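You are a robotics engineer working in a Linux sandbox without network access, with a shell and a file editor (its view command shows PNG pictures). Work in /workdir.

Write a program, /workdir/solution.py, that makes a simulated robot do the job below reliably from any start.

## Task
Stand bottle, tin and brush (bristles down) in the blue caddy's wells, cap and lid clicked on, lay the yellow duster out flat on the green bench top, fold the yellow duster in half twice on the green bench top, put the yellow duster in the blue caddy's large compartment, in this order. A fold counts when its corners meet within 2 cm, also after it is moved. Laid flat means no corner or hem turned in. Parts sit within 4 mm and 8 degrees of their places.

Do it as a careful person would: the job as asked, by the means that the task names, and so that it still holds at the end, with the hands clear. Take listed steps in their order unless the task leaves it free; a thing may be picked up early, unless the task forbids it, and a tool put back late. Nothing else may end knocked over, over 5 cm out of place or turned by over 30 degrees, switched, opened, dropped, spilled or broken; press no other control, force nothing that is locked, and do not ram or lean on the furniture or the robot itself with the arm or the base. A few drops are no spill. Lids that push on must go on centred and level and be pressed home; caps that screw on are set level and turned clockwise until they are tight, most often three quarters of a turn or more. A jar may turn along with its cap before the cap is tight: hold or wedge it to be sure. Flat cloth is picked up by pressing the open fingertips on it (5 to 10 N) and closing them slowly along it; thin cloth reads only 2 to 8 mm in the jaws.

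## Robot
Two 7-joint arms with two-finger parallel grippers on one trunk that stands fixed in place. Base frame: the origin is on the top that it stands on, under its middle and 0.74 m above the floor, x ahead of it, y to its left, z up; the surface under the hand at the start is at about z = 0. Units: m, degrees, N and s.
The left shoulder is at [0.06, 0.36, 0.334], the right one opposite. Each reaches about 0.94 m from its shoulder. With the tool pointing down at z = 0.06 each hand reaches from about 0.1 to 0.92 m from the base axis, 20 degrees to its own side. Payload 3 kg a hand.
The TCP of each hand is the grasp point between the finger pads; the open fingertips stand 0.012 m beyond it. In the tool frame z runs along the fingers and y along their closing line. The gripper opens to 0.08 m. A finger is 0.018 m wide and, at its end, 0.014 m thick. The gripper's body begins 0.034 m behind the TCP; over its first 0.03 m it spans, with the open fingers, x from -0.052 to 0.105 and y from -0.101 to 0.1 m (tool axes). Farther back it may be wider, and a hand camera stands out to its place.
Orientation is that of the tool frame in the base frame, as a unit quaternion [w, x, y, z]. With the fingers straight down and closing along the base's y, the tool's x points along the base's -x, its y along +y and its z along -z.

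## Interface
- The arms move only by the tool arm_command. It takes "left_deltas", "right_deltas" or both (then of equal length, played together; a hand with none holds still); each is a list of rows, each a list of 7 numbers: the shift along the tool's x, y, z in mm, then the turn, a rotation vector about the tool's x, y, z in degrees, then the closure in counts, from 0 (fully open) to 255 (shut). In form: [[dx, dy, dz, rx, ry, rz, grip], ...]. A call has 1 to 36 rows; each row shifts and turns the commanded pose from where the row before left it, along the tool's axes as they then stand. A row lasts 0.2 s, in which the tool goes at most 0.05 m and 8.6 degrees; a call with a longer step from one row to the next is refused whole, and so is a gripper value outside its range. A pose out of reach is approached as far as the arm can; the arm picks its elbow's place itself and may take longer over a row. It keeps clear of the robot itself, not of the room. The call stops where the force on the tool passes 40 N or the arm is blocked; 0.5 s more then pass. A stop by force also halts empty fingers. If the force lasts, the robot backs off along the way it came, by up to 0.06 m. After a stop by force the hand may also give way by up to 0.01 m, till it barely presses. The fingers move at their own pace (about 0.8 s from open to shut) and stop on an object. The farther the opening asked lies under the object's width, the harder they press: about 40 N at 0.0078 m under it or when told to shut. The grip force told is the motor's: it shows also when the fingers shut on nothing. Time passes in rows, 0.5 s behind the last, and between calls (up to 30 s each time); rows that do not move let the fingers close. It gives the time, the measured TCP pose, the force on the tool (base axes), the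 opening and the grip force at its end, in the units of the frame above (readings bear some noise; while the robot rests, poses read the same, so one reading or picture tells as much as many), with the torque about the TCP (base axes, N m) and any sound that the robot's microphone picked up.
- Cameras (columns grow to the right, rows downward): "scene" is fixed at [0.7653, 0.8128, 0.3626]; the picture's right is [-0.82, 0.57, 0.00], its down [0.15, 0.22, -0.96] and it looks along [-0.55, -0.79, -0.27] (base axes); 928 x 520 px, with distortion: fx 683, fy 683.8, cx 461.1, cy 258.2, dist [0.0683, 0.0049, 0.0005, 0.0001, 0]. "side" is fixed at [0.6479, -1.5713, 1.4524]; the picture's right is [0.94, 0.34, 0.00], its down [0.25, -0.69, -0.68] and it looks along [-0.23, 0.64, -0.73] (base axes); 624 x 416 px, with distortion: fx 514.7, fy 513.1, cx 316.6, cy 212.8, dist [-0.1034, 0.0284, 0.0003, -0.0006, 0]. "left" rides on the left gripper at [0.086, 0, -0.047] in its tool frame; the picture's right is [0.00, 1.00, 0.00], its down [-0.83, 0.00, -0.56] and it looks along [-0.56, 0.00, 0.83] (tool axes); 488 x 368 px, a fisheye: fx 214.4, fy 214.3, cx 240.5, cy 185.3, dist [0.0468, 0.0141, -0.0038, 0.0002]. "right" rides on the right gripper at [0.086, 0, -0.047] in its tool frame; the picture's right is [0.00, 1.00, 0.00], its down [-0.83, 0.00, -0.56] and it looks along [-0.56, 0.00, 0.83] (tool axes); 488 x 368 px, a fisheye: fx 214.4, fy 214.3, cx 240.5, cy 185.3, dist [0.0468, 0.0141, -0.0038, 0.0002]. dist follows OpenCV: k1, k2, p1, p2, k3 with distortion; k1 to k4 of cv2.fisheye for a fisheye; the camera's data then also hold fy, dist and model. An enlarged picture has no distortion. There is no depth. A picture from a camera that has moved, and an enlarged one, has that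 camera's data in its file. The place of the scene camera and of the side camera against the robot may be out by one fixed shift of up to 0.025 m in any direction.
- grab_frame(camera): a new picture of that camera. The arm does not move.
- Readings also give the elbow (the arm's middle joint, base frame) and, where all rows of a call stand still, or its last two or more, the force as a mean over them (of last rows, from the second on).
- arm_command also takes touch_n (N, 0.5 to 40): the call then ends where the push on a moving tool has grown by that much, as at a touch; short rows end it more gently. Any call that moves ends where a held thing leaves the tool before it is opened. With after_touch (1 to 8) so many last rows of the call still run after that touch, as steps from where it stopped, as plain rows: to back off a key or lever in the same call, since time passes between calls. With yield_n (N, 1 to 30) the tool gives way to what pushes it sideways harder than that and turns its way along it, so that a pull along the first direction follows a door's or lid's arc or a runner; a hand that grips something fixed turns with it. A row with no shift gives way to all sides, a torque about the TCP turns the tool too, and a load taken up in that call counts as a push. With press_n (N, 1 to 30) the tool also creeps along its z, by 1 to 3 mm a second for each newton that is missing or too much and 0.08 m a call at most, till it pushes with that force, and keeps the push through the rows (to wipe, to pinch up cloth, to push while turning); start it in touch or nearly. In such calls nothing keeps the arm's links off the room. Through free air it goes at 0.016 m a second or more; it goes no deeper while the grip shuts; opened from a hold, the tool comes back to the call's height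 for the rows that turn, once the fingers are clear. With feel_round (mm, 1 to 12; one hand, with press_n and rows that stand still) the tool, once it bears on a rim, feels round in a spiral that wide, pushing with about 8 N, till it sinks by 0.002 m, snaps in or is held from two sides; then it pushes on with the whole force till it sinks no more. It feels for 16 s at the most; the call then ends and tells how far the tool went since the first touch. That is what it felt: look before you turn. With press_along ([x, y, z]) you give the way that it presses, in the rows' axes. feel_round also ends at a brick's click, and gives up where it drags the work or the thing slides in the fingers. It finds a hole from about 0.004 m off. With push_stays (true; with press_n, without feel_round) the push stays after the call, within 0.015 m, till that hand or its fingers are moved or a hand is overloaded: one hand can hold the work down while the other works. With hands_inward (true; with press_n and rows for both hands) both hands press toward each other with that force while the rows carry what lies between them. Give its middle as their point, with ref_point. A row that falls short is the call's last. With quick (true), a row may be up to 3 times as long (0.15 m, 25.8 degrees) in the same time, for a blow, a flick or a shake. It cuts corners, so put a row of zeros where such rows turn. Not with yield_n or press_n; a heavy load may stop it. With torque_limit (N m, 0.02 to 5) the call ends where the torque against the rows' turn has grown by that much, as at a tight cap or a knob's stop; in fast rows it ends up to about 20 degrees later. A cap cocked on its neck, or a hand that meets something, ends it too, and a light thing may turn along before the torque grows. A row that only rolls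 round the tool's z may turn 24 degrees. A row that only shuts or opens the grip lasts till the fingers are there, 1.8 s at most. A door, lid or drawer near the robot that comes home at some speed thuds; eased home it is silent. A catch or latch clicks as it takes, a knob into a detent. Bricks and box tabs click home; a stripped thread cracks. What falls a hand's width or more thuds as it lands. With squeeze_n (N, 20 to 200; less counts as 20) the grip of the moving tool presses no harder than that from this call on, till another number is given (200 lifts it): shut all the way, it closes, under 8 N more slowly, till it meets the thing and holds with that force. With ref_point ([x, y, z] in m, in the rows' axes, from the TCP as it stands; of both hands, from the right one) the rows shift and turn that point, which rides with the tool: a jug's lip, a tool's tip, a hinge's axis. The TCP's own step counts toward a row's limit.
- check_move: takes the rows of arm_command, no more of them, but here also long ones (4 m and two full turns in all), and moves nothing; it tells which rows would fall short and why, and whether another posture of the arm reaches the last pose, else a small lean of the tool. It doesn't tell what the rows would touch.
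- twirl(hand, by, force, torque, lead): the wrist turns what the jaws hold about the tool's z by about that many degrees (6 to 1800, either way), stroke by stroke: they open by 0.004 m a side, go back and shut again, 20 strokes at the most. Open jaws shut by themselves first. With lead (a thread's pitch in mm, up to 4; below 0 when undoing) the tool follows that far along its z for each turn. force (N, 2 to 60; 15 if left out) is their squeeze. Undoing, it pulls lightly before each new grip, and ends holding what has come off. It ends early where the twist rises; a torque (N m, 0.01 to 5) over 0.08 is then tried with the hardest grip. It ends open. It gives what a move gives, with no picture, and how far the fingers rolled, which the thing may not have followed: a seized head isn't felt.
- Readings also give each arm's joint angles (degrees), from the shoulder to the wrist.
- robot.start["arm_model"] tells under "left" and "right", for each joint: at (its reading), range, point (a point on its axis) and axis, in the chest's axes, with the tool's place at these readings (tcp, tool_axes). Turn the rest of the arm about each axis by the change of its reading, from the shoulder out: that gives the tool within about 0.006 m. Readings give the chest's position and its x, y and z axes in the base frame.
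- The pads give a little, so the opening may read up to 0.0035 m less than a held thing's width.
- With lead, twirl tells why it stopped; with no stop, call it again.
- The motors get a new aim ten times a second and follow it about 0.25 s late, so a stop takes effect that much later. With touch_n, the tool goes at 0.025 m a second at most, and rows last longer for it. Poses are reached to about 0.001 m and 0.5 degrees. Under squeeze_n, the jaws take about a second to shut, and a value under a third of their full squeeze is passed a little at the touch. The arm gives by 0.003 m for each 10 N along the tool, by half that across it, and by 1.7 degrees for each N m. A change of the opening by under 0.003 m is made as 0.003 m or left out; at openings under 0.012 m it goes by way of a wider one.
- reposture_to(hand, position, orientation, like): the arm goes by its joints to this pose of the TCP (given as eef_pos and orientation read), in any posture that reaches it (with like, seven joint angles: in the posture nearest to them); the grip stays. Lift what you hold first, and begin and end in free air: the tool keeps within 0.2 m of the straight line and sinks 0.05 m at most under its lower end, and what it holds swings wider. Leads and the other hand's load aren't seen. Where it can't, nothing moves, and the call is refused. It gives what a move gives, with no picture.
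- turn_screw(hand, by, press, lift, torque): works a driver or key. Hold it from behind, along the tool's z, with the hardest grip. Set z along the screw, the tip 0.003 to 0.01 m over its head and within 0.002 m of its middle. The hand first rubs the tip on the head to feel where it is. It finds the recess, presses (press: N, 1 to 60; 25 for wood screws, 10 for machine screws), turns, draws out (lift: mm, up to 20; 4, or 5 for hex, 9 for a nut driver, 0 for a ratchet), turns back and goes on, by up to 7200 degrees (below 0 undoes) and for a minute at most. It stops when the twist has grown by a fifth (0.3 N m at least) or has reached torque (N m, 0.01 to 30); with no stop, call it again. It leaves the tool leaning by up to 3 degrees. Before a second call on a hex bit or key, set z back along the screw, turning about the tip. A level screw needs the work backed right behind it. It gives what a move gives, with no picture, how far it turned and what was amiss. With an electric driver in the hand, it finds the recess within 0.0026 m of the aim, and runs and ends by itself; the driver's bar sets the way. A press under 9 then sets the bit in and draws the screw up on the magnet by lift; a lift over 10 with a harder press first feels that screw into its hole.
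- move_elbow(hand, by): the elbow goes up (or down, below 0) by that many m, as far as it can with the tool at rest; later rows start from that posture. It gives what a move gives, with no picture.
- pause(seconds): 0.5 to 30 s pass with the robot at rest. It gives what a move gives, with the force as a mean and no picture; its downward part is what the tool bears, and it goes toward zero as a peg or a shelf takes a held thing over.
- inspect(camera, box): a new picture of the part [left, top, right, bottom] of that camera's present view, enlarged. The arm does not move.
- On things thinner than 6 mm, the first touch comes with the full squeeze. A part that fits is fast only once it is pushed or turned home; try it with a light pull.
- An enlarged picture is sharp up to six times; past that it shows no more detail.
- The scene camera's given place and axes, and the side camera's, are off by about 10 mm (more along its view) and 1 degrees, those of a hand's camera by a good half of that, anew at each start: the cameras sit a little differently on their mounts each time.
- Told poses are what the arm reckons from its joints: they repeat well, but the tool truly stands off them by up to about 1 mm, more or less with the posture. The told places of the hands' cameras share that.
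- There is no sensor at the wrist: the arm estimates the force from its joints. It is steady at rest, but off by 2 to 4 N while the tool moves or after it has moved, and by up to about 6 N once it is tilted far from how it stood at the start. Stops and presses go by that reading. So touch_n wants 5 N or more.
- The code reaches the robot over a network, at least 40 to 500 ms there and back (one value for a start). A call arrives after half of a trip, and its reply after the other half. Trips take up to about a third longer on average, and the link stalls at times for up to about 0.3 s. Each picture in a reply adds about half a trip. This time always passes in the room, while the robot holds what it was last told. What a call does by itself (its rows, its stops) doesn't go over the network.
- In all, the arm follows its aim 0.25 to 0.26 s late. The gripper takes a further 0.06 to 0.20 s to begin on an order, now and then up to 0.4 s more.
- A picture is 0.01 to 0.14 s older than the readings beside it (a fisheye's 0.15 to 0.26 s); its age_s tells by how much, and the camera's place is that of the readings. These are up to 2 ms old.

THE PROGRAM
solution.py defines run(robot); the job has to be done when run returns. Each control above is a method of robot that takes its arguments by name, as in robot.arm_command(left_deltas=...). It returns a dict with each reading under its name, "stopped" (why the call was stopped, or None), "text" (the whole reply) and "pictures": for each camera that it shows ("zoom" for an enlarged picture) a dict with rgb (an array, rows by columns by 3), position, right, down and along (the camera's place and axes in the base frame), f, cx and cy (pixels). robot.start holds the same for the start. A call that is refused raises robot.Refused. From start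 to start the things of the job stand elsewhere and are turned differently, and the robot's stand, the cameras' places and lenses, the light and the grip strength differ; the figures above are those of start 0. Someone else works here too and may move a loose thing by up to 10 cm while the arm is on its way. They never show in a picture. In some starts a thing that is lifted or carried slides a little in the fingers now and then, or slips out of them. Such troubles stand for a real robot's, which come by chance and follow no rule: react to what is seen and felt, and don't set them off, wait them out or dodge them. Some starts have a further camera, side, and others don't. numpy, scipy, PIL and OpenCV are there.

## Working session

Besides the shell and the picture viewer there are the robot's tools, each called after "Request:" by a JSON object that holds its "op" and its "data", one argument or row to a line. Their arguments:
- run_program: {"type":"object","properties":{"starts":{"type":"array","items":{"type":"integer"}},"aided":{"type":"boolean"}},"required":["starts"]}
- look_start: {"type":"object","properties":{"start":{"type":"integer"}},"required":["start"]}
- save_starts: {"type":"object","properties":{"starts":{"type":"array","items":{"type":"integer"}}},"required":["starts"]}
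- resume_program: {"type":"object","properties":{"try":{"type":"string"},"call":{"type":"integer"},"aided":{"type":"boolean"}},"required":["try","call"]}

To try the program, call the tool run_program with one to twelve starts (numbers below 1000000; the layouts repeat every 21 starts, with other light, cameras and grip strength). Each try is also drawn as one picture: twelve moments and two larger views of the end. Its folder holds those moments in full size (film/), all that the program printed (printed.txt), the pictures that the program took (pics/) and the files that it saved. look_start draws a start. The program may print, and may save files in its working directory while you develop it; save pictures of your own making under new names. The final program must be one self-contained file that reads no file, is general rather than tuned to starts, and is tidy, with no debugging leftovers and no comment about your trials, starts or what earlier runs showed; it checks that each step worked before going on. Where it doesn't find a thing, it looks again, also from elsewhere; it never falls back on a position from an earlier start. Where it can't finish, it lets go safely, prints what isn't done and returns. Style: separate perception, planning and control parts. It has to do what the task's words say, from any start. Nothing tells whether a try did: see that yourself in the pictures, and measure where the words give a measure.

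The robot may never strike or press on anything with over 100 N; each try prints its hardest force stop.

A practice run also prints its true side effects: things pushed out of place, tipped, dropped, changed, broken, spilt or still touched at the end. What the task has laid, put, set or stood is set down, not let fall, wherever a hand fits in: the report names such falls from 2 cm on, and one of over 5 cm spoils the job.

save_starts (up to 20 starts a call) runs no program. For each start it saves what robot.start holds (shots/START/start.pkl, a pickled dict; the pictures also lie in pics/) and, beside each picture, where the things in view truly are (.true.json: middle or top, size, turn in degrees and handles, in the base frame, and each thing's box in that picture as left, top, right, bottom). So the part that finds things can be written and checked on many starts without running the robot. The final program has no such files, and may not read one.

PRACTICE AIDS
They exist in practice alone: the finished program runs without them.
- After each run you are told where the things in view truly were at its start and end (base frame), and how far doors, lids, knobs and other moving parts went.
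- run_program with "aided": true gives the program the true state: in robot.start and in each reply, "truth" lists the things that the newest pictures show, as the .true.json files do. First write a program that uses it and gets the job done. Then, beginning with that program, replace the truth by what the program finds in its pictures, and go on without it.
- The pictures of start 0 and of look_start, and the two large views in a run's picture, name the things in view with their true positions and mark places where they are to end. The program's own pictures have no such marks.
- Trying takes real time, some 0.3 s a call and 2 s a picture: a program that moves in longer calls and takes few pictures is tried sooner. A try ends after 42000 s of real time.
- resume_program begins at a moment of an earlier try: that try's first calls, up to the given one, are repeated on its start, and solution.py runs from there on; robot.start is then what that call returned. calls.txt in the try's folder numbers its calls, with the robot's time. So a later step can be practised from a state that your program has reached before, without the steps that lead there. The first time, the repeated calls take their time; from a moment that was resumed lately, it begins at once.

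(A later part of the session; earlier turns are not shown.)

```bash
cd /workdir; cat dev/lib1.py; ls runs
```

```text
import numpy as np, cv2, time, pickle, os
from scipy.spatial.transform import Rotation as Rot
np.set_printoptions(precision=4,suppress=True,linewidth=200)
_log=None
def print(*a):
    global _log
    if _log is None: _log=open('log.txt','w')
    _log.write(' '.join(str(x) for x in a)+'\n'); _log.flush()
S=np.sqrt(.5)
def uv(u,v,z=0): return np.array([S*(u+v),S*(v-u),z])
def touv(p): p=np.array(p,float); return np.stack([S*(p[...,0]-p[...,1]),S*(p[...,0]+p[...,1]),p[...,2]],-1)
def cnt(gap): return float(np.clip(255*(1-gap/0.08),0,255))
def qmat(q): return Rot.from_quat([q[1],q[2],q[3],q[0]]).as_matrix()
FL=np.diag([-1.,1,-1])
def ori(psi,pitch=0,roll=0):
    return Rot.from_euler('z',psi-45,degrees=True).as_matrix()@FL@Rot.from_euler('YX',[pitch,roll],degrees=True).as_matrix()
def wrap(a): return (a+180)%360-180
def dirv(a): return np.array([np.cos(np.radians(a)),np.sin(np.radians(a))])
def ang(d): return np.degrees(np.arctan2(d[1],d[0]))
MID={'left':-50,'right':135}
KEYS=['u','v','z','psi','pitch','roll','gap']
def project(c,P):
    P=np.asarray(P,float); d=P-c['position']
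    x,y,z=d@c['right'],d@c['down'],d@c['along']
    m=c.get('model')
    if m=='fisheye':
        r=np.hypot(x,y); t=np.arctan2(r,z); k=c['dist']; t2=t*t
        s=t*(1+t2*(k[0]+t2*(k[1]+t2*(k[2]+t2*k[3]))))/np.maximum(r,1e-9); x,y=x*s,y*s
    else:
        x,y=x/z,y/z
        if m=='radial':
            k=c['dist']; r2=x*x+y*y; s=1+r2*(k[0]+r2*(k[1]+r2*k[4])); x,y=x*s,y*s
    return np.stack([c['cx']+c['f']*x,c['cy']+c.get('fy',c['f'])*y],-1)
def ortho(c,u0,u1,v0,v1,z=0,res=0.001):
    U,V=np.meshgrid(np.arange(u0,u1,res),np.arange(v0,v1,res))
    q=project(c,np.stack([S*(U+V),S*(V-U),np.full_like(U,z)],-1)).astype(np.float32)
    return cv2.remap(c['rgb'],q[...,0],q[...,1],cv2.INTER_LINEAR)
def outline(c):
    im=cv2.GaussianBlur(ortho(c,0.0,0.56,-0.05,0.45,0.001).astype(np.float32),(0,0),0.8)+2
    y=np.log(im[...,0]/im[...,2])
    m=((y>0.3)&(np.log(im[...,0]/im[...,1])<0.5)).astype(np.uint8)
    cs,_=cv2.findContours(m,cv2.RETR_EXTERNAL,cv2.CHAIN_APPROX_NONE)
    return max(cs,key=cv2.contourArea)[:,0]*0.001+[0,-0.05]
def corner_near(c,p):
    o=outline(c); n=len(o); best=None
    for i in np.where(np.linalg.norm(o-p[:2],axis=1)<0.016)[0]:
        a=o[(i+18)%n]-o[i]; b=o[(i-18)%n]-o[i]; a/=np.linalg.norm(a); b/=np.linalg.norm(b)
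        t=np.degrees(np.arccos(a@b))
        if best is None or t<best[0]: best=(t,ang(a+b),o[i])
    return best
class Bot:
    """poses are (u,v,z,psi,pitch,roll,gap) in the bench frame"""
    def __init__(s,robot):
        s.r=robot; s.last=robot.start; s.t0=time.time()
        s.k=int(os.getcwd().split('start')[-1])
        if 'left_eef_pos' not in s.last: s.last=robot.pause(seconds=0.5)
        s.gap={h:(0 if s.last[h+'_grasp_force']>5 else s.last[h+'_finger_gap']) for h in MID}
        s.cams={k:v for k,v in robot.start['pictures'].items() if k in('scene','side')}
        if 'scene' not in s.cams: s.cams['scene']=pickle.load(open(f'/workdir/shots/{s.k}/start.pkl','rb'))['pictures']['scene']
    def pose(s,h):
        a=Rot.from_matrix(qmat(s.last[h+'_orientation'])@FL).as_euler('ZYX',degrees=True)
        return np.array([*touv(s.last[h+'_eef_pos']),MID[h]+wrap(a[0]+45-MID[h]),a[1],-a[2],s.gap[h]])
    def rows(s,goals,step,turn,n):
        cur={h:s.pose(h) for h in goals}; rows={h:[] for h in goals}
        for k in range(len(next(iter(goals.values())))):
            nxt={}; m=n or 1
            for h in goals:
                g=cur[h].copy()
                for a,x in goals[h][k].items():
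                    if a in KEYS: g[KEYS.index(a)]=x
                    elif a=='p': g[:len(x)]=x
                    else: g[KEYS.index(a[1:])]+=x
                d=g-cur[h]; nxt[h]=g
                m=max(m,int(np.ceil(np.linalg.norm(d[:3])/step-1e-6)),int(np.ceil(np.linalg.norm(d[3:6])/turn-1e-6)))
            for h in goals:
                for i in range(m):
                    a=cur[h]+(nxt[h]-cur[h])*i/m; b=cur[h]+(nxt[h]-cur[h])*(i+1)/m
                    Ra,Rb=ori(*a[3:6]),ori(*b[3:6])
                    rows[h].append([float(x) for x in [*(Ra.T@(uv(*b[:3])-uv(*a[:3]))*1000),*Rot.from_matrix(Ra.T@Rb).as_rotvec(degrees=True),cnt(b[6])]])
                cur[h]=nxt[h]; s.gap[h]=cur[h][6]
        return rows
    def go(s,left=None,right=None,step=0.045,turn=8.3,n=None,hold=0,**kw):
        goals={h:(g if isinstance(g,list) else [g]) for h,g in(('left',left),('right',right)) if g is not None}
        rows=s.rows(goals,step,turn,n)
        for h in rows: rows[h]+=[[0,0,0,0,0,0,rows[h][-1][6]]]*hold
        for i in range(0,len(next(iter(rows.values()))),36):
            s.call(**{h+'_deltas':rows[h][i:i+36] for h in rows},**kw)
            if s.last['stopped']: break
        return s.last
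    def call(s,**kw):
        s.last=s.r.arm_command(**kw)
        if s.last['stopped']: print('STOP',s.last['stopped'][:90])
        for k in s.last:
            if not k.startswith(('left_','right_','chest')) and k not in('t','text','stopped','truth','pictures') and 'allow a turn' not in k and 'stop' not in k: print('   *',k,':',s.last[k])
        return s.last
    def fast(s,left=None,right=None,**kw): return s.go(left,right,step=0.07,turn=17,quick=True,**kw)
    def st(s,tag='',hs=('left','right')):
        L=s.last
        for h in hs: print(tag,'t',L['t'],'w%.0f'%(time.time()-s.t0),h[0],np.round(s.pose(h)[:3],4),np.round(s.pose(h)[3:6],1),'F',L[h+'_contact_force'],'gap',L[h+'_finger_gap'],'gf',L[h+'_grasp_force'],'q',np.round(L[h+'_joint angles']).astype(int))
    def thing(s,name,r=None):
        for t in (r or s.last).get('truth',[]):
            if t['name']==name: return t
    def cloth(s,r=None,tag=''):
        t=s.thing('yellow duster',r)
        if t is None: print(tag,'no cloth'); return
        C=touv(t['own_corners'])
        print(tag,'cloth',np.round(C,3).tolist(),{k:v for k,v in t.items() if k not in('name','own_corners','corners','box','centre')})
        return C
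    def zoom(s,p,half,tag='',cam='scene'):
        c=s.cams[cam]; x,y=project(c,uv(*p)); r=half/np.linalg.norm(uv(*p)-c['position'])*c['f']
        H,W=c['rgb'].shape[:2]
        return s.cloth(s.r.inspect(camera=cam,box=[int(max(0,x-r)),int(max(0,y-r*H/W)),int(min(W,x+r)),int(min(H,y+r*H/W))]),tag)
    def viewpose(s,u,v,psi,z=0.36,pitch=20):
        return dict(p=touv(uv(u,v,z)-ori(psi,pitch)@np.array([0.086,0,-0.047])),psi=psi,pitch=pitch,roll=0,gap=0.08)
    def grab(s,h,tag=''):
        r=s.r.grab_frame(camera=h); s.cams[h]=r['pictures'][h]
        return s.cloth(r,tag)
    def pinch(s,hs,press=7,z0=0.016,jig=0.6,dg=0.005,pre=3):
        if z0: s.go(**{h:dict(z=z0) for h in hs},step=0.02)
        g0=max(s.gap[h] for h in hs); n=int(np.ceil((g0-0.01)/dg))
        rows={h+'_deltas':[[0,0,0,0,0,0,cnt(s.gap[h])]]*pre+[[jig*(-1)**i,0,0,0,0,0,cnt(g)] for i,g in enumerate(np.linspace(s.gap[h],0.01,n+1)[1:])]+[[0,0,0,0,0,0,255]] for h in hs}
        s.call(**rows,press_n=press)
        for h in hs: s.gap[h]=0
        s.st('shut',hs)
def near(psi,want): return want+((psi-want+90)%180-90)
def tipzoom(b,h,tag=''):
    return b.cloth(b.r.inspect(camera=h,box=[150,200,330,368]),tag)
def sq(C):
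    C=C[:,:2]; d=lambda i,j:np.linalg.norm(C[i]-C[j])
    print('   sides',np.round([d(0,1),d(1,2),d(2,3),d(3,0)],3),'diag',np.round([d(0,2),d(1,3)],3))
def unit(d): return d/np.linalg.norm(d)
def pinch2(b,hs,press=7,dg=0.009,z0=0.016):
    if z0: b.go(**{h:dict(z=z0) for h in hs},step=0.02)
    g0=max(b.gap[h] for h in hs); n=int(np.ceil((g0-0.015)/dg))
    rows={h+'_deltas':[[0,0,0,0,0,0,cnt(b.gap[h])]]*3+[[0.3*(-1)**i,0,0,0,0,0,cnt(g)] for i,g in enumerate(np.linspace(b.gap[h],0.015,n+1)[1:])] for h in hs}
    b.call(**rows,press_n=press); b.st('closed',hs)
    for h in hs: b.gap[h]=0.015
    b.go(**{h:dict(gap=0,dz=0.001) for h in hs},n=1); b.st('shut',hs)
def spread(C): print('   pairs',[(i,j,round(float(np.linalg.norm(C[i]-C[j]))*1000)) for i in range(4) for j in range(i)])
def chk(b,left=None,right=None):
    g=dict(b.gap); goals={h:(x if isinstance(x,list) else [x]) for h,x in(('left',left),('right',right)) if x is not None}
    rows=b.rows(goals,0.1,20,None); b.gap=g
    return b.r.check_move(**{h+'_deltas':rows[h] for h in rows})['text']
def hzoom(b,h,p,half):
    c=b.r.grab_frame(camera=h)['pictures'][h]; x,y=project(c,uv(*p)); r=half/np.linalg.norm(uv(*p)-c['position'])*c['f']
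    return b.r.inspect(camera=h,box=[int(max(0,x-r)),int(max(0,y-r)),int(min(488,x+r)),int(min(368,y+r))])
def fk(robot_start,h,q):
    m=robot_start['arm_model'][h]; R=np.eye(3); t=np.zeros(3)
    for a,p,d in zip(m['axis'],m['point'],np.array(q)-m['at']):
        Ri=Rot.from_rotvec(np.array(a)/np.linalg.norm(a)*d,degrees=True).as_matrix(); p=np.array(p)
        t=t+R@(p-Ri@p); R=R@Ri
    C=np.array(robot_start['chest axes']).T
    return np.array(robot_start['chest position'])+C@(R@m['tcp']+t), C@R@np.array(m['tool_axes']).T
def quat(R):
    x,y,z,w=Rot.from_matrix(R).as_quat(); return [w,x,y,z]
def park(b):
    q=[45,-40,-70,135,-45,70,-45]; p,R=fk(b.r.start,'left',q)
    b.last=b.r.reposture_to(hand='left',position=[float(x) for x in p],orientation=[float(x) for x in quat(R)],like=q)
def hz(b,p,half,h='right'):
    c=dict(b.r.start['pictures'][h]); R0=qmat(b.r.start[h+'_orientation']); R1=qmat(b.last[h+'_orientation']); D=R1@R0.T
    c['position']=b.last[h+'_eef_pos']+D@(np.array(c['position'])-b.r.start[h+'_eef_pos'])
    for k in('right','down','along'): c[k]=D@c[k]
    x,y=project(c,uv(*p)); r=half/np.linalg.norm(uv(*p)-c['position'])*c['f']
    return b.r.inspect(camera=h,box=[int(max(0,x-r)),int(max(0,y-r)),int(min(488,x+r)),int(min(368,y+r))])
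def tell(b,n,r=None,tag=''):
    t=b.thing(n,r)
    print('   ',tag,n,None if t is None else (touv(t['centre']),t['yaw'],t['tilt'],t['foot_top_z']))
003_start0
004_start0
005_start0
005_start1
005_start2
005_start3
006_start2
007_start1
007_start7
008_start1
008_start7
009_start1
009_start7
010_start1
010_start7
011_start1
012_start1
013_start1
014_start1
015_start1
016_start1
017_start1
018_start1
019_start1
020_start1
021_start1
022_start1
023_start0
023_start4
024_start0
024_start4
025_start0
025_start4
026_start0
026_start3
027_start3
027_start4
028_start3
028_start4
```

```bash
cd /workdir; for r in 010_start1 011_start1 012_start1 013_start1 014_start1 015_start1 016_start1 017_start1 018_start1 019_start1 020_start1 021_start1 022_start1; do echo "$r: $(ls runs/$r | tr '\n' ' ') pics: $(ls runs/$r/pics/*.png | wc -l)"; done; cat dev/show.sh dev/mont.py; ls runs/012_start1/pics/*.png; nproc; free -g
```

```text
010_start1: calls.txt film film.png log.txt pics printed.txt solution.py  pics: 8
011_start1: calls.txt film film.png log.txt pics printed.txt solution.py  pics: 3
012_start1: calls.txt film film.png log.txt pics printed.txt solution.py  pics: 8
013_start1: calls.txt film film.png log.txt pics printed.txt solution.py  pics: 5
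014_start1: calls.txt film film.png log.txt pics printed.txt solution.py  pics: 5
015_start1: calls.txt film film.png log.txt pics printed.txt solution.py  pics: 7
016_start1: calls.txt film film.png log.txt pics printed.txt solution.py  pics: 7
017_start1: calls.txt film film.png log.txt pics printed.txt solution.py  pics: 5
018_start1: calls.txt film film.png log.txt pics printed.txt solution.py  pics: 6
019_start1: calls.txt film film.png log.txt pics printed.txt solution.py  pics: 4
020_start1: calls.txt film film.png log.txt pics printed.txt solution.py  pics: 9
021_start1: calls.txt film film.png log.txt pics printed.txt solution.py  pics: 9
022_start1: calls.txt film film.png log.txt pics printed.txt solution.py  pics: 8
#!/bin/bash
# usage: show.sh height cols  (shows the newest run number)
n=$(ls runs | cut -d_ -f1 | sort -n | tail -1)
F=""
for d in runs/${n}_*; do echo $d; cut -c1-230 $d/log.txt; tail -5 $d/printed.txt; F="$F $(ls $d/pics/*.png | grep -v 000_)"; done
python3 dev/mont.py my/a.jpg ${1:-300} ${2:-4} $F
import sys,cv2,numpy as np
def mont(files,out,h=480,cols=3,label=True):
    ims=[]
    for f in files:
        im=cv2.imread(f) if isinstance(f,str) else f
        im=cv2.resize(im,(int(im.shape[1]*h/im.shape[0]),h),interpolation=cv2.INTER_AREA if im.shape[0]>h else cv2.INTER_CUBIC)
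        if label and isinstance(f,str): cv2.putText(im,f.split('/')[-1][:-4],(3,14),0,0.5,(0,0,255),1)
        ims.append(im)
    rows=[np.hstack(ims[i:i+cols]) for i in range(0,len(ims),cols)]
    W=max(r.shape[1] for r in rows)
    cv2.imwrite(out,np.vstack([np.pad(r,((0,0),(0,W-r.shape[1]),(0,0))) for r in rows]))
if __name__=='__main__':
    mont(sys.argv[4:],sys.argv[1],int(sys.argv[2]),int(sys.argv[3]))
runs/012_start1/pics/034_zoom.png
runs/012_start1/pics/035_zoom.png
runs/012_start1/pics/037_zoom.png
runs/012_start1/pics/038_zoom.png
runs/012_start1/pics/039_zoom.png
runs/012_start1/pics/041_zoom.png
runs/012_start1/pics/046_right.png
runs/012_start1/pics/047_zoom.png
2
               total        used        free      shared  buff/cache   available
Mem:               3           0           3           0           0           3
Swap:              0           0           0
```

```bash
cd /workdir; for r in 013_start1 014_start1 ; do echo "== $r"; sed -n '/^def run/,$p' runs/$r/solution.py; cut -c1-200 runs/$r/log.txt | grep -v "^closed\|^shut" | head -30; done; python3 dev/mont.py my/a.jpg 330 4 runs/012_start1/pics/046_right.png $(ls runs/013_start1/pics/*.png | tail -3) $(ls runs/014_start1/pics/*.png | tail -4) $(ls runs/018_start1/pics/*.png | tail -4)
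```

```text
== 013_start1
def run(robot):
    b=Bot(robot)
    ml=np.array([.1495,.2495]); mr=np.array([.432,.24]); a=ang(mr-ml); e=dirv(a); f=dirv(a+90)
    pl=ml+0.02*e; pr=mr-0.02*e
    b.go(left=[dict(p=[*pl,0.10],psi=a,gap=0.04),dict(z=0.025)],right=[dict(p=[*pr,0.10],psi=180+a,pitch=0,gap=0.04),dict(z=0.025)]); b.st('above')
    b.go(left=dict(z=0.012),right=dict(z=0.012),n=2); b.st('press')
    b.go(left=[dict(gap=0),{},{}],right=[dict(gap=0.027),dict(gap=0.013),dict(gap=0)]); b.st('shut')
    b.zoom([*pr,0.02],0.07,'pinch r')
    def path(P,**kw): b.go(left=[dict(p=[*(pl+f*d),z]) for d,z in P],right=[dict(p=[*(pr+f*d),z]) for d,z in P],**kw)
    path([(0,0.06),(-0.07,0.17)],step=0.03,hold=2); b.st('hang')
    b.zoom([0.28,0.2,0.08],0.22,'hang')
    path([(-0.05,0.135),(0.04,0.04),(0.07,0.018)],step=0.02); b.st('laid')
    b.zoom([0.28,0.25,0.02],0.22,'laid')
    b.go(left=[dict(gap=0.04),dict(dz=0.06)],right=[dict(gap=0.04),dict(dz=0.06)])
    b.go(left=dict(p=[0.1,0.38,0.2]),right=b.viewpose(0.28,0.25,180),hold=2)
    b.grab('right','flat'); b.zoom([0.28,0.25,0.02],0.22,'flat'); b.st()
   * stops so far : 1, the hardest at 40 N
above t 66.7 w7 l [0.17   0.2485 0.0256] [-1.9 -0.2 -0.1] F [0.7, -0.5, 1.8] gap 0.0398 gf 0.1 q [ 25  21  18 153 -43   9  37]
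above t 66.7 w7 r [0.4129 0.2422 0.0251] [178.2  -0.1  -0. ] F [1.4, -0.4, 0.0] gap 0.0401 gf 0.1 q [  31   25    0  141    1   14 -103]
   * stops so far : 1, the hardest at 40 N
press t 67.7 w13 l [0.1696 0.2485 0.0143] [-1.9 -0.2 -0.1] F [1.8, -0.9, 2.5] gap 0.0398 gf 0.0 q [ 28  23  14 152 -46   8  40]
press t 67.7 w13 r [0.4122 0.2427 0.0138] [178.1  -0.    0.1] F [1.9, 0.0, 4.1] gap 0.0401 gf 0.1 q [  31   27    0  140    1   12 -103]
STOP stopped in row 1 (left hand): the force on the tool passed its limit at 40 N (the readings
   * stops so far : 2, the hardest at 40 N
pinch r cloth [[0.448, 0.379, 0.001], [0.414, 0.11, 0.001], [0.135, 0.108, 0.007], [0.165, 0.39, 0.007]] {'top_z': 0.017, 'lies_open': 0.96}
   * stops so far : 2, the hardest at 40 N
hang t 70.9 w34 l [0.1657 0.1792 0.169 ] [-1.9 -0.2 -0.1] F [0.8, 0.0, -0.7] gap 0.0 gf 0.0 q [ 16 -12  50 156  17  33   3]
hang t 70.9 w34 r [0.4095 0.1708 0.1698] [178.1   0.2  -0.1] F [2.7, 0.9, -1.0] gap 0.0 gf 24.6 q [  29   -8   -1  156    0   32 -104]
hang cloth [[0.448, 0.38, 0.001], [0.415, 0.11, 0.001], [0.136, 0.107, 0.006], [0.165, 0.388, 0.007]] {'top_z': 0.018, 'lies_open': 0.95}
   * stops so far : 2, the hardest at 40 N
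laid t 73.9 w46 l [0.1721 0.3189 0.0182] [-2.  -0.3  0. ] F [-0.2, 0.0, 0.8] gap 0.0 gf 0.1 q [ 16  22  16 152 -46   8  29]
laid t 73.9 w46 r [0.4143 0.3119 0.0174] [178.1   0.1  -0.2] F [0.5, 0.5, 0.5] gap 0.0 gf 24.9 q [  33   32    0  127    0   20 -101]
laid cloth [[0.446, 0.381, 0.001], [0.415, 0.11, 0.001], [0.136, 0.107, 0.006], [0.165, 0.388, 0.007]] {'top_z': 0.018, 'lies_open': 0.95}
   * stops so far : 2, the hardest at 40 N
   * stops so far : 2, the hardest at 40 N
flat cloth [[0.448, 0.383, 0.001], [0.415, 0.11, 0.001], [0.136, 0.107, 0.006], [0.166, 0.391, 0.008]] {'top_z': 0.018, 'lies_open': 0.95}
flat cloth [[0.448, 0.383, 0.001], [0.415, 0.11, 0.001], [0.136, 0.107, 0.006], [0.166, 0.391, 0.008]] {'top_z': 0.018, 'lies_open': 0.95}
 t 78.3 w71 l [0.0998 0.3796 0.1998] [-1.9 -0.3  0. ] F [1.5, -0.8, 0.7] gap 0.0401 gf 0.1 q [  4 -31  32 168  24  42 -34]
 t 78.3 w71 r [0.2163 0.2485 0.287 ] [179.7  19.5   0.4] F [3.0, -0.5, -1.4] gap 0.0799 gf 0.1 q [ 53  -8   8 134 -21  60 -62]
== 014_start1
def run(robot):
    b=Bot(robot)
    ml=np.array([.1495,.2495]); mr=np.array([.432,.24]); a=ang(mr-ml); e=dirv(a); f=dirv(a+90)
    pl=ml+0.02*e; pr=mr-0.02*e
    b.go(left=[dict(p=[*pl,0.10],psi=a,gap=0.04),dict(z=0.022)],right=[dict(p=[*pr,0.10],psi=180+a,pitch=0,gap=0.04),dict(z=0.016)]); b.st('above')
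    b.go(left={},right={},n=3,press_n=7); b.st('press')
    b.pinch(['left','right'],z0=None,pre=1)
    b.zoom([*pr,0.02],0.07,'pinch r')
    def path(P,**kw): b.go(left=[dict(p=[*(pl+f*d),z]) for d,z in P],right=[dict(p=[*(pr+f*d),z]) for d,z in P],**kw)
    path([(0,0.06),(-0.07,0.17)],step=0.03,hold=2); b.st('hang')
    b.zoom([0.28,0.2,0.08],0.22,'hang')
    path([(-0.05,0.135),(0.04,0.04),(0.07,0.018)],step=0.02); b.st('laid')
    b.zoom([0.28,0.25,0.02],0.22,'laid')
    b.go(left=[dict(gap=0.04),dict(dz=0.06)],right=[dict(gap=0.04),dict(dz=0.06)])
    b.go(left=dict(p=[0.1,0.38,0.2]),right=b.viewpose(0.28,0.25,180),hold=2)
    b.grab('right','flat'); b.zoom([0.28,0.25,0.02],0.22,'flat'); b.st()
above t 66.9 w9 l [0.1699 0.248  0.022 ] [-2.  -0.  -0.3] F [-0.3, -0.4, 1.5] gap 0.0398 gf 0.1 q [ 27  21  16 153 -43   9  38]
above t 66.9 w9 r [0.4125 0.2413 0.0154] [178.   -0.1   0.3] F [1.8, 0.0, 0.1] gap 0.0401 gf 0.1 q [  31   27    0  141    1   12 -103]
press t 68.0 w19 l [0.1701 0.2488 0.0187] [-1.9 -0.  -0.3] F [1.3, -0.8, 0.6] gap 0.0398 gf 0.0 q [ 27  22  15 152 -44   9  38]
press t 68.0 w19 r [0.4125 0.242  0.0139] [178.   -0.    0.1] F [0.2, -0.6, 3.9] gap 0.0401 gf 0.0 q [  31   27    0  140    1   12 -103]
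STOP stopped in row 8 (left hand): the force on the tool passed its limit at 40 N (the readings
pinch r cloth [[0.445, 0.369, 0.001], [0.423, 0.117, 0.001], [0.136, 0.119, 0.005], [0.159, 0.374, 0.007]] {'top_z': 0.015, 'lies_open': 0.88}
hang t 74.1 w71 l [0.1675 0.1781 0.1695] [-2.  -0.2 -0.2] F [-0.2, -2.2, -0.1] gap 0.0019 gf 13.1 q [ 16 -12  49 156  16  33   4]
hang t 74.1 w71 r [0.4086 0.1705 0.1691] [178.3   0.2   0.2] F [0.9, 1.0, -1.8] gap 0.0024 gf 13.5 q [  29   -8    0  156    0   32 -104]
hang cloth [[0.432, 0.172, 0.023], [0.416, 0.176, 0.034], [0.134, 0.168, 0.029], [0.149, 0.186, 0.033]] {'top_z': 0.169, 'lies_open': 0.12}
laid t 77.3 w101 l [0.171  0.319  0.0176] [-2.  -0.2 -0.1] F [0.3, -1.3, 0.9] gap 0.0019 gf 11.9 q [ 17  22  15 152 -46   8  29]
laid t 77.3 w101 r [0.4148 0.3108 0.0184] [178.3   0.4   0.3] F [1.0, -0.7, 3.1] gap 0.0024 gf 14.0 q [  33   32   -1  128    0   20 -101]
laid cloth [[0.438, 0.187, 0.007], [0.411, 0.192, 0.005], [0.139, 0.194, 0.001], [0.172, 0.21, 0.014]] {'top_z': 0.022, 'lies_open': 0.47}
flat cloth [[0.439, 0.187, 0.005], [0.412, 0.192, 0.004], [0.148, 0.171, 0.004], [0.176, 0.193, 0.001]] {'top_z': 0.023, 'lies_open': 0.49}
flat cloth [[0.439, 0.187, 0.005], [0.412, 0.192, 0.004], [0.148, 0.171, 0.004], [0.176, 0.193, 0.001]] {'top_z': 0.023, 'lies_open': 0.49}
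 t 81.8 w127 l [0.1001 0.3794 0.2002] [-2.  -0.1 -0.2] F [0.8, 0.3, 1.4] gap 0.0398 gf 0.0 q [  4 -31  31 167  23  42 -33]
 t 81.8 w127 r [0.2155 0.2502 0.287 ] [179.9  19.9  -0.2] F [0.9, -0.5, -0.1] gap 0.0799 gf 0.1 q [ 54  -7   8 133 -21  61 -62]
```

View /workdir/my/a.jpg

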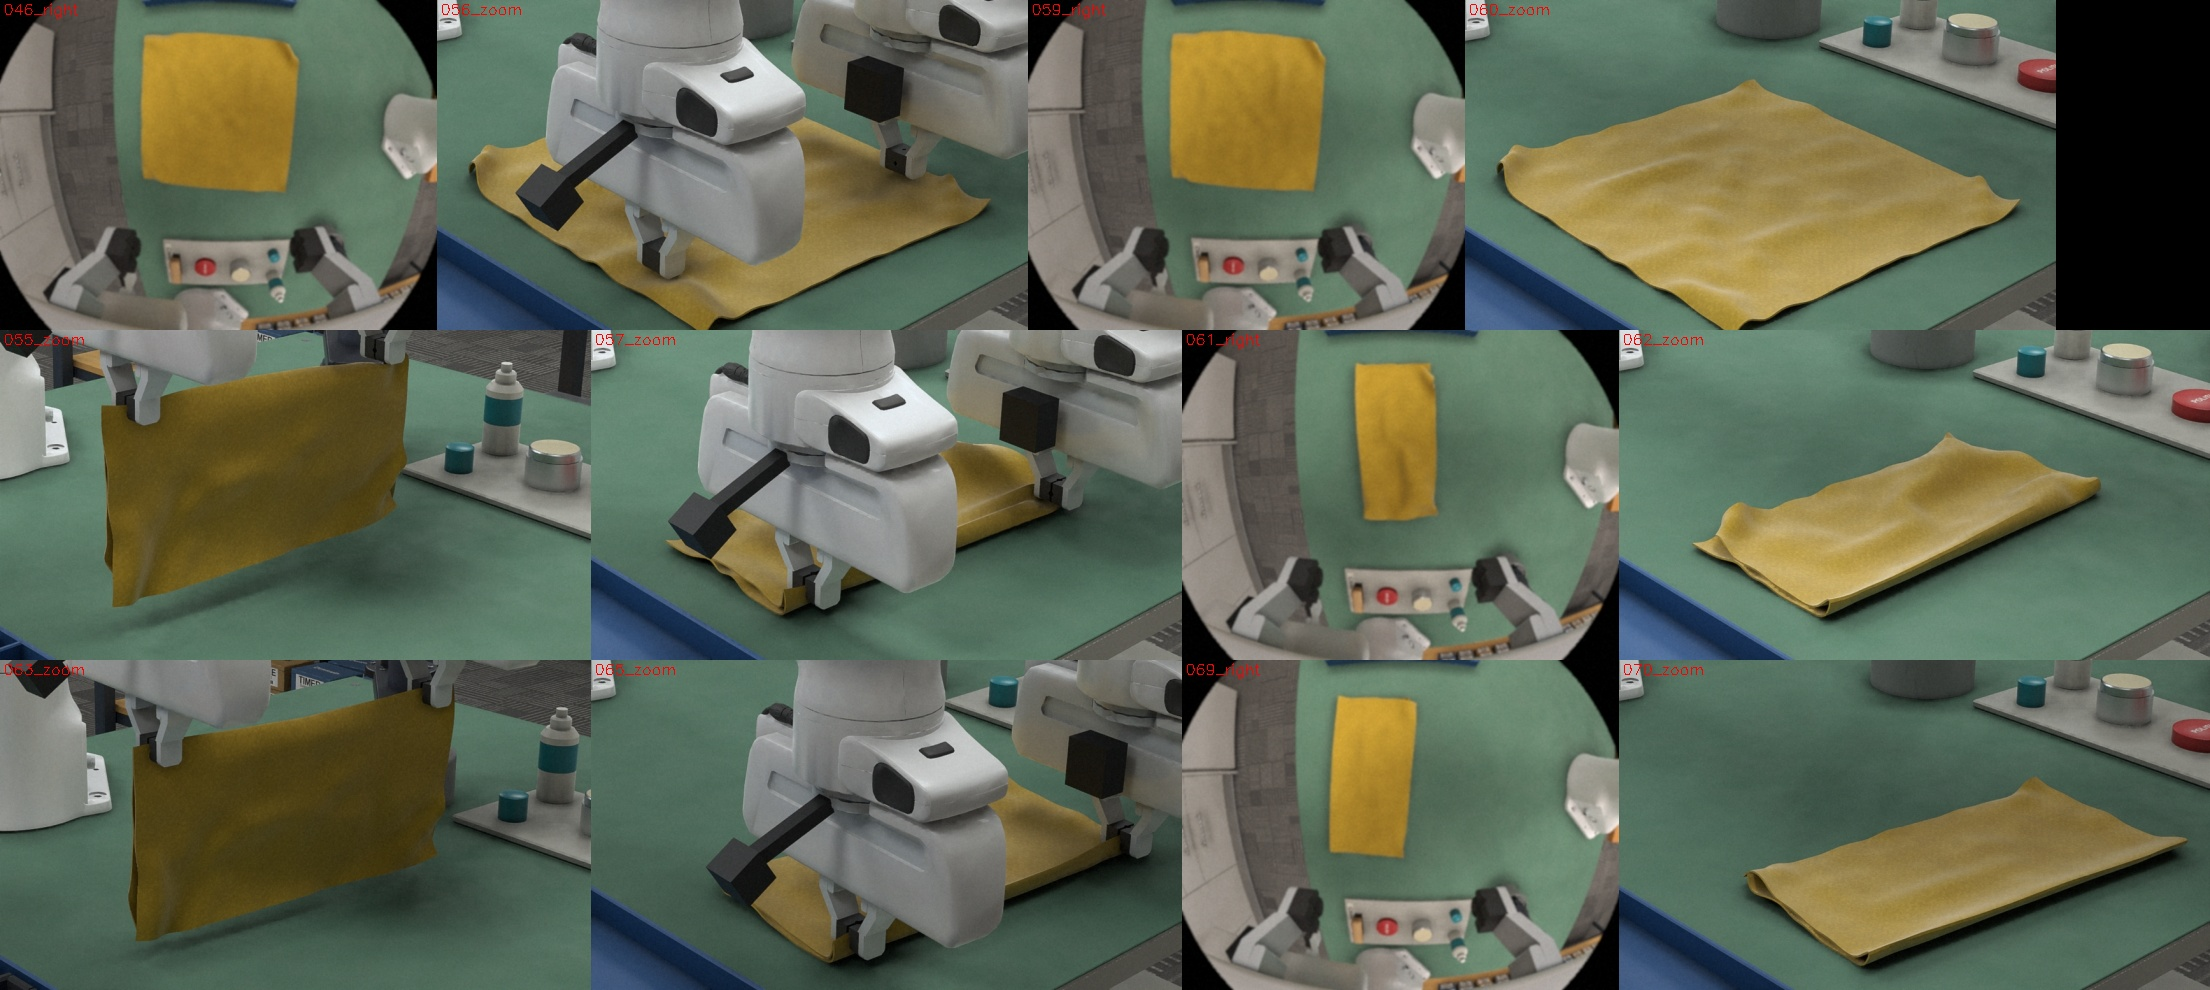

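```bash
cd /workdir; for r in 010_start1 011_start1 012_start1 ; do echo "== $r"; sed -n '/^def run/,$p' runs/$r/solution.py; grep "cloth" runs/$r/log.txt | cut -c1-200; done; python3 dev/mont.py my/a.jpg 330 5 $(ls runs/010_start1/pics/*.png | grep -v 000_) $(ls runs/011_start1/pics/*.png | grep -v 000_) $(ls runs/012_start1/pics/*.png | head -6)
```

```text
== 010_start1
def run(robot):
    b=Bot(robot)
    C=b.cloth(); A=C[3]
    b.fast(left=dict(p=[0.2,0.35,0.2],psi=-75,gap=0.05),right=dict(p=[0.5,0.1,0.3],psi=135))
    b.go(left=[dict(p=[*(A[:2]+dirv(195)*0.018),0.1]),dict(z=0.05)])
    b.pinch(['left'])
    b.go(left=[dict(dz=0.03),dict(p=[0.27,0.36,0.13],psi=-60)],right=[{},b.viewpose(0.36,0.12,135,z=0.26,pitch=5)],hold=2)
    C=b.grab('right','held'); b.st()
    B=C[0]; t,bis,p=corner_near(b.cams['right'],B); print(t,bis,p)
    if b.k==1:
        b.go(right=[dict(p=[*(B[:2]+dirv(bis-15)*0.024),0.1],psi=near(bis+45,120),pitch=0,gap=0.07),dict(z=0.05)])
    else:
        psi=near(bis+90,135); sg=np.sign(dirv(psi+90)@dirv(bis))
        b.go(right=[dict(p=[*(B[:2]+dirv(bis)*0.018),0.1],psi=psi,pitch=0,roll=-5*sg,gap=0.05),dict(z=0.05)])
    b.pinch(['right'],z0=0.02)
    b.go(right=dict(dz=0.03))
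    b.grab('right','lift'); b.st('lift')
    if b.last['right_finger_gap']<0.0008: return
    b.go(left=dict(p=[0.18,0.14,0.33],psi=0),right=dict(p=[0.38,0.14,0.33],psi=180,roll=0))
    b.st('up'); b.zoom([0.28,0.14,0.2],0.35,'up')
    b.go(left=dict(du=-0.015),right=dict(du=0.015),step=0.005)
    b.st('wide'); b.zoom([0.28,0.14,0.2],0.35,'wide')
 cloth [[0.322, 0.148, 0.001], [0.218, 0.187, 0.001], [0.221, 0.206, 0.013], [0.343, 0.308, 0.001]] {'top_z': 0.068, 'lies_open': 0.25}
held cloth [[0.354, 0.168, 0.03], [0.22, 0.189, 0.001], [0.23, 0.265, 0.04], [0.261, 0.375, 0.127]] {'top_z': 0.13, 'lies_open': 0.37}
lift cloth [[0.37, 0.183, 0.029], [0.214, 0.192, 0.001], [0.232, 0.267, 0.034], [0.261, 0.375, 0.127]] {'top_z': 0.131, 'lies_open': 0.37}
up cloth [[0.402, 0.14, 0.318], [0.395, 0.107, 0.088], [0.144, 0.059, 0.079], [0.161, 0.141, 0.33]] {'top_z': 0.333, 'lies_open': 0.15}
wide cloth [[0.416, 0.141, 0.318], [0.406, 0.122, 0.086], [0.118, 0.127, 0.065], [0.147, 0.14, 0.33]] {'top_z': 0.333, 'lies_open': 0.1}
== 011_start1
def run(robot):
    b=Bot(robot)
    P=[(0.11,0.30),(0.17,0.24),(0.30,0.10),(0.365,0.03),(0.38,0.016)]
    b.go(left=[dict(v=v,z=z) for v,z in P],right=[dict(v=v,z=z) for v,z in P],step=0.03)
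    b.st('laid'); b.zoom([0.28,0.25,0.02],0.25,'laid')
    b.go(left=[dict(gap=0.04),{},{},dict(dz=0.06)],right=[dict(gap=0.04),{},{},dict(dz=0.06)])
    b.go(left=dict(p=[0.1,0.38,0.2]),right=b.viewpose(0.28,0.25,180),hold=2)
    b.grab('right','flat'); b.zoom([0.28,0.25,0.02],0.25,'flat'); b.st()
laid cloth [[0.417, 0.379, 0.003], [0.409, 0.14, 0.001], [0.114, 0.128, 0.001], [0.146, 0.381, 0.017]] {'top_z': 0.02, 'lies_open': 0.85}
flat cloth [[0.415, 0.381, 0.009], [0.409, 0.14, 0.001], [0.115, 0.13, 0.001], [0.153, 0.412, 0.008]] {'top_z': 0.022, 'lies_open': 0.87}
flat cloth [[0.415, 0.381, 0.009], [0.409, 0.14, 0.001], [0.115, 0.13, 0.001], [0.153, 0.412, 0.008]] {'top_z': 0.022, 'lies_open': 0.87}
== 012_start1
def run(robot):
    b=Bot(robot)
    c2=np.array([.115,.13]); c1=np.array([.409,.14])
    pl=c2+[0.016,0.014]; pr=c1+0.02*dirv(135)
    b.go(left=[dict(p=[*pl,0.10],psi=0,gap=0.05),dict(z=0.03)],right=[dict(p=[*pr,0.10],psi=225,pitch=0,gap=0.05),dict(z=0.03)])
    b.pinch(['left','right'],n=4)
    b.zoom([*pr,0.02],0.07,'pinch r'); b.zoom([*pl,0.02],0.07,'pinch l')
    b.go(left=dict(dz=0.05,dv=0.01),right=dict(dz=0.05,dv=0.01)); b.st('up')
    b.zoom([*pr,0.05],0.07,'up r'); tipzoom(b,'left'); tipzoom(b,'right')
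    P=[(0.22,0.20),(0.36,0.33),(0.40,0.33)]
    b.go(left=[dict(v=v,z=z,u=0.14) for v,z in P],right=[dict(v=v,z=z,u=0.405) for v,z in P],hold=3); b.st('hang')
    b.zoom([0.28,0.4,0.17],0.33,'hang')
    P=[(0.39,0.28),(0.34,0.22),(0.21,0.08),(0.15,0.025),(0.125,0.015)]
    b.go(left=[dict(v=v,z=z) for v,z in P],right=[dict(v=v,z=z) for v,z in P],step=0.03)
    b.st('laid')
    b.go(left=[dict(gap=0.03,dv=-0.015),{},dict(dz=0.06)],right=[dict(gap=0.03,dv=-0.0106,du=0.0106),{},dict(dz=0.06)])
    b.go(left=dict(p=[0.1,0.38,0.2]),right=b.viewpose(0.28,0.25,180),hold=2)
    b.grab('right','flat'); b.zoom([0.28,0.25,0.02],0.25,'flat'); b.st()
pinch r cloth [[0.422, 0.395, 0.001], [0.394, 0.152, 0.001], [0.122, 0.144, 0.011], [0.148, 0.405, 0.008]] {'top_z': 0.02, 'lies_open': 0.89}
pinch l cloth [[0.422, 0.395, 0.001], [0.394, 0.152, 0.001], [0.122, 0.144, 0.011], [0.148, 0.405, 0.008]] {'top_z': 0.019, 'lies_open': 0.89}
up r cloth [[0.421, 0.397, 0.001], [0.394, 0.162, 0.051], [0.121, 0.155, 0.061], [0.148, 0.402, 0.008]] {'top_z': 0.069, 'lies_open': 0.85}
 cloth [[0.421, 0.397, 0.001], [0.394, 0.162, 0.051], [0.121, 0.155, 0.061], [0.148, 0.402, 0.008]] {'top_z': 0.069, 'lies_open': 0.85}
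 cloth [[0.421, 0.397, 0.001], [0.394, 0.162, 0.051], [0.121, 0.155, 0.06], [0.148, 0.402, 0.008]] {'top_z': 0.069, 'lies_open': 0.85}
hang cloth [[0.448, 0.385, 0.077], [0.403, 0.397, 0.318], [0.129, 0.399, 0.326], [0.173, 0.385, 0.058]] {'top_z': 0.336, 'lies_open': 0.14}
flat cloth [[0.445, 0.382, 0.001], [0.413, 0.109, 0.001], [0.134, 0.107, 0.006], [0.165, 0.392, 0.007]] {'top_z': 0.019, 'lies_open': 0.96}
flat cloth [[0.445, 0.382, 0.001], [0.413, 0.109, 0.001], [0.134, 0.107, 0.006], [0.165, 0.392, 0.007]] {'top_z': 0.019, 'lies_open': 0.96}
```

View /workdir/my/a.jpg

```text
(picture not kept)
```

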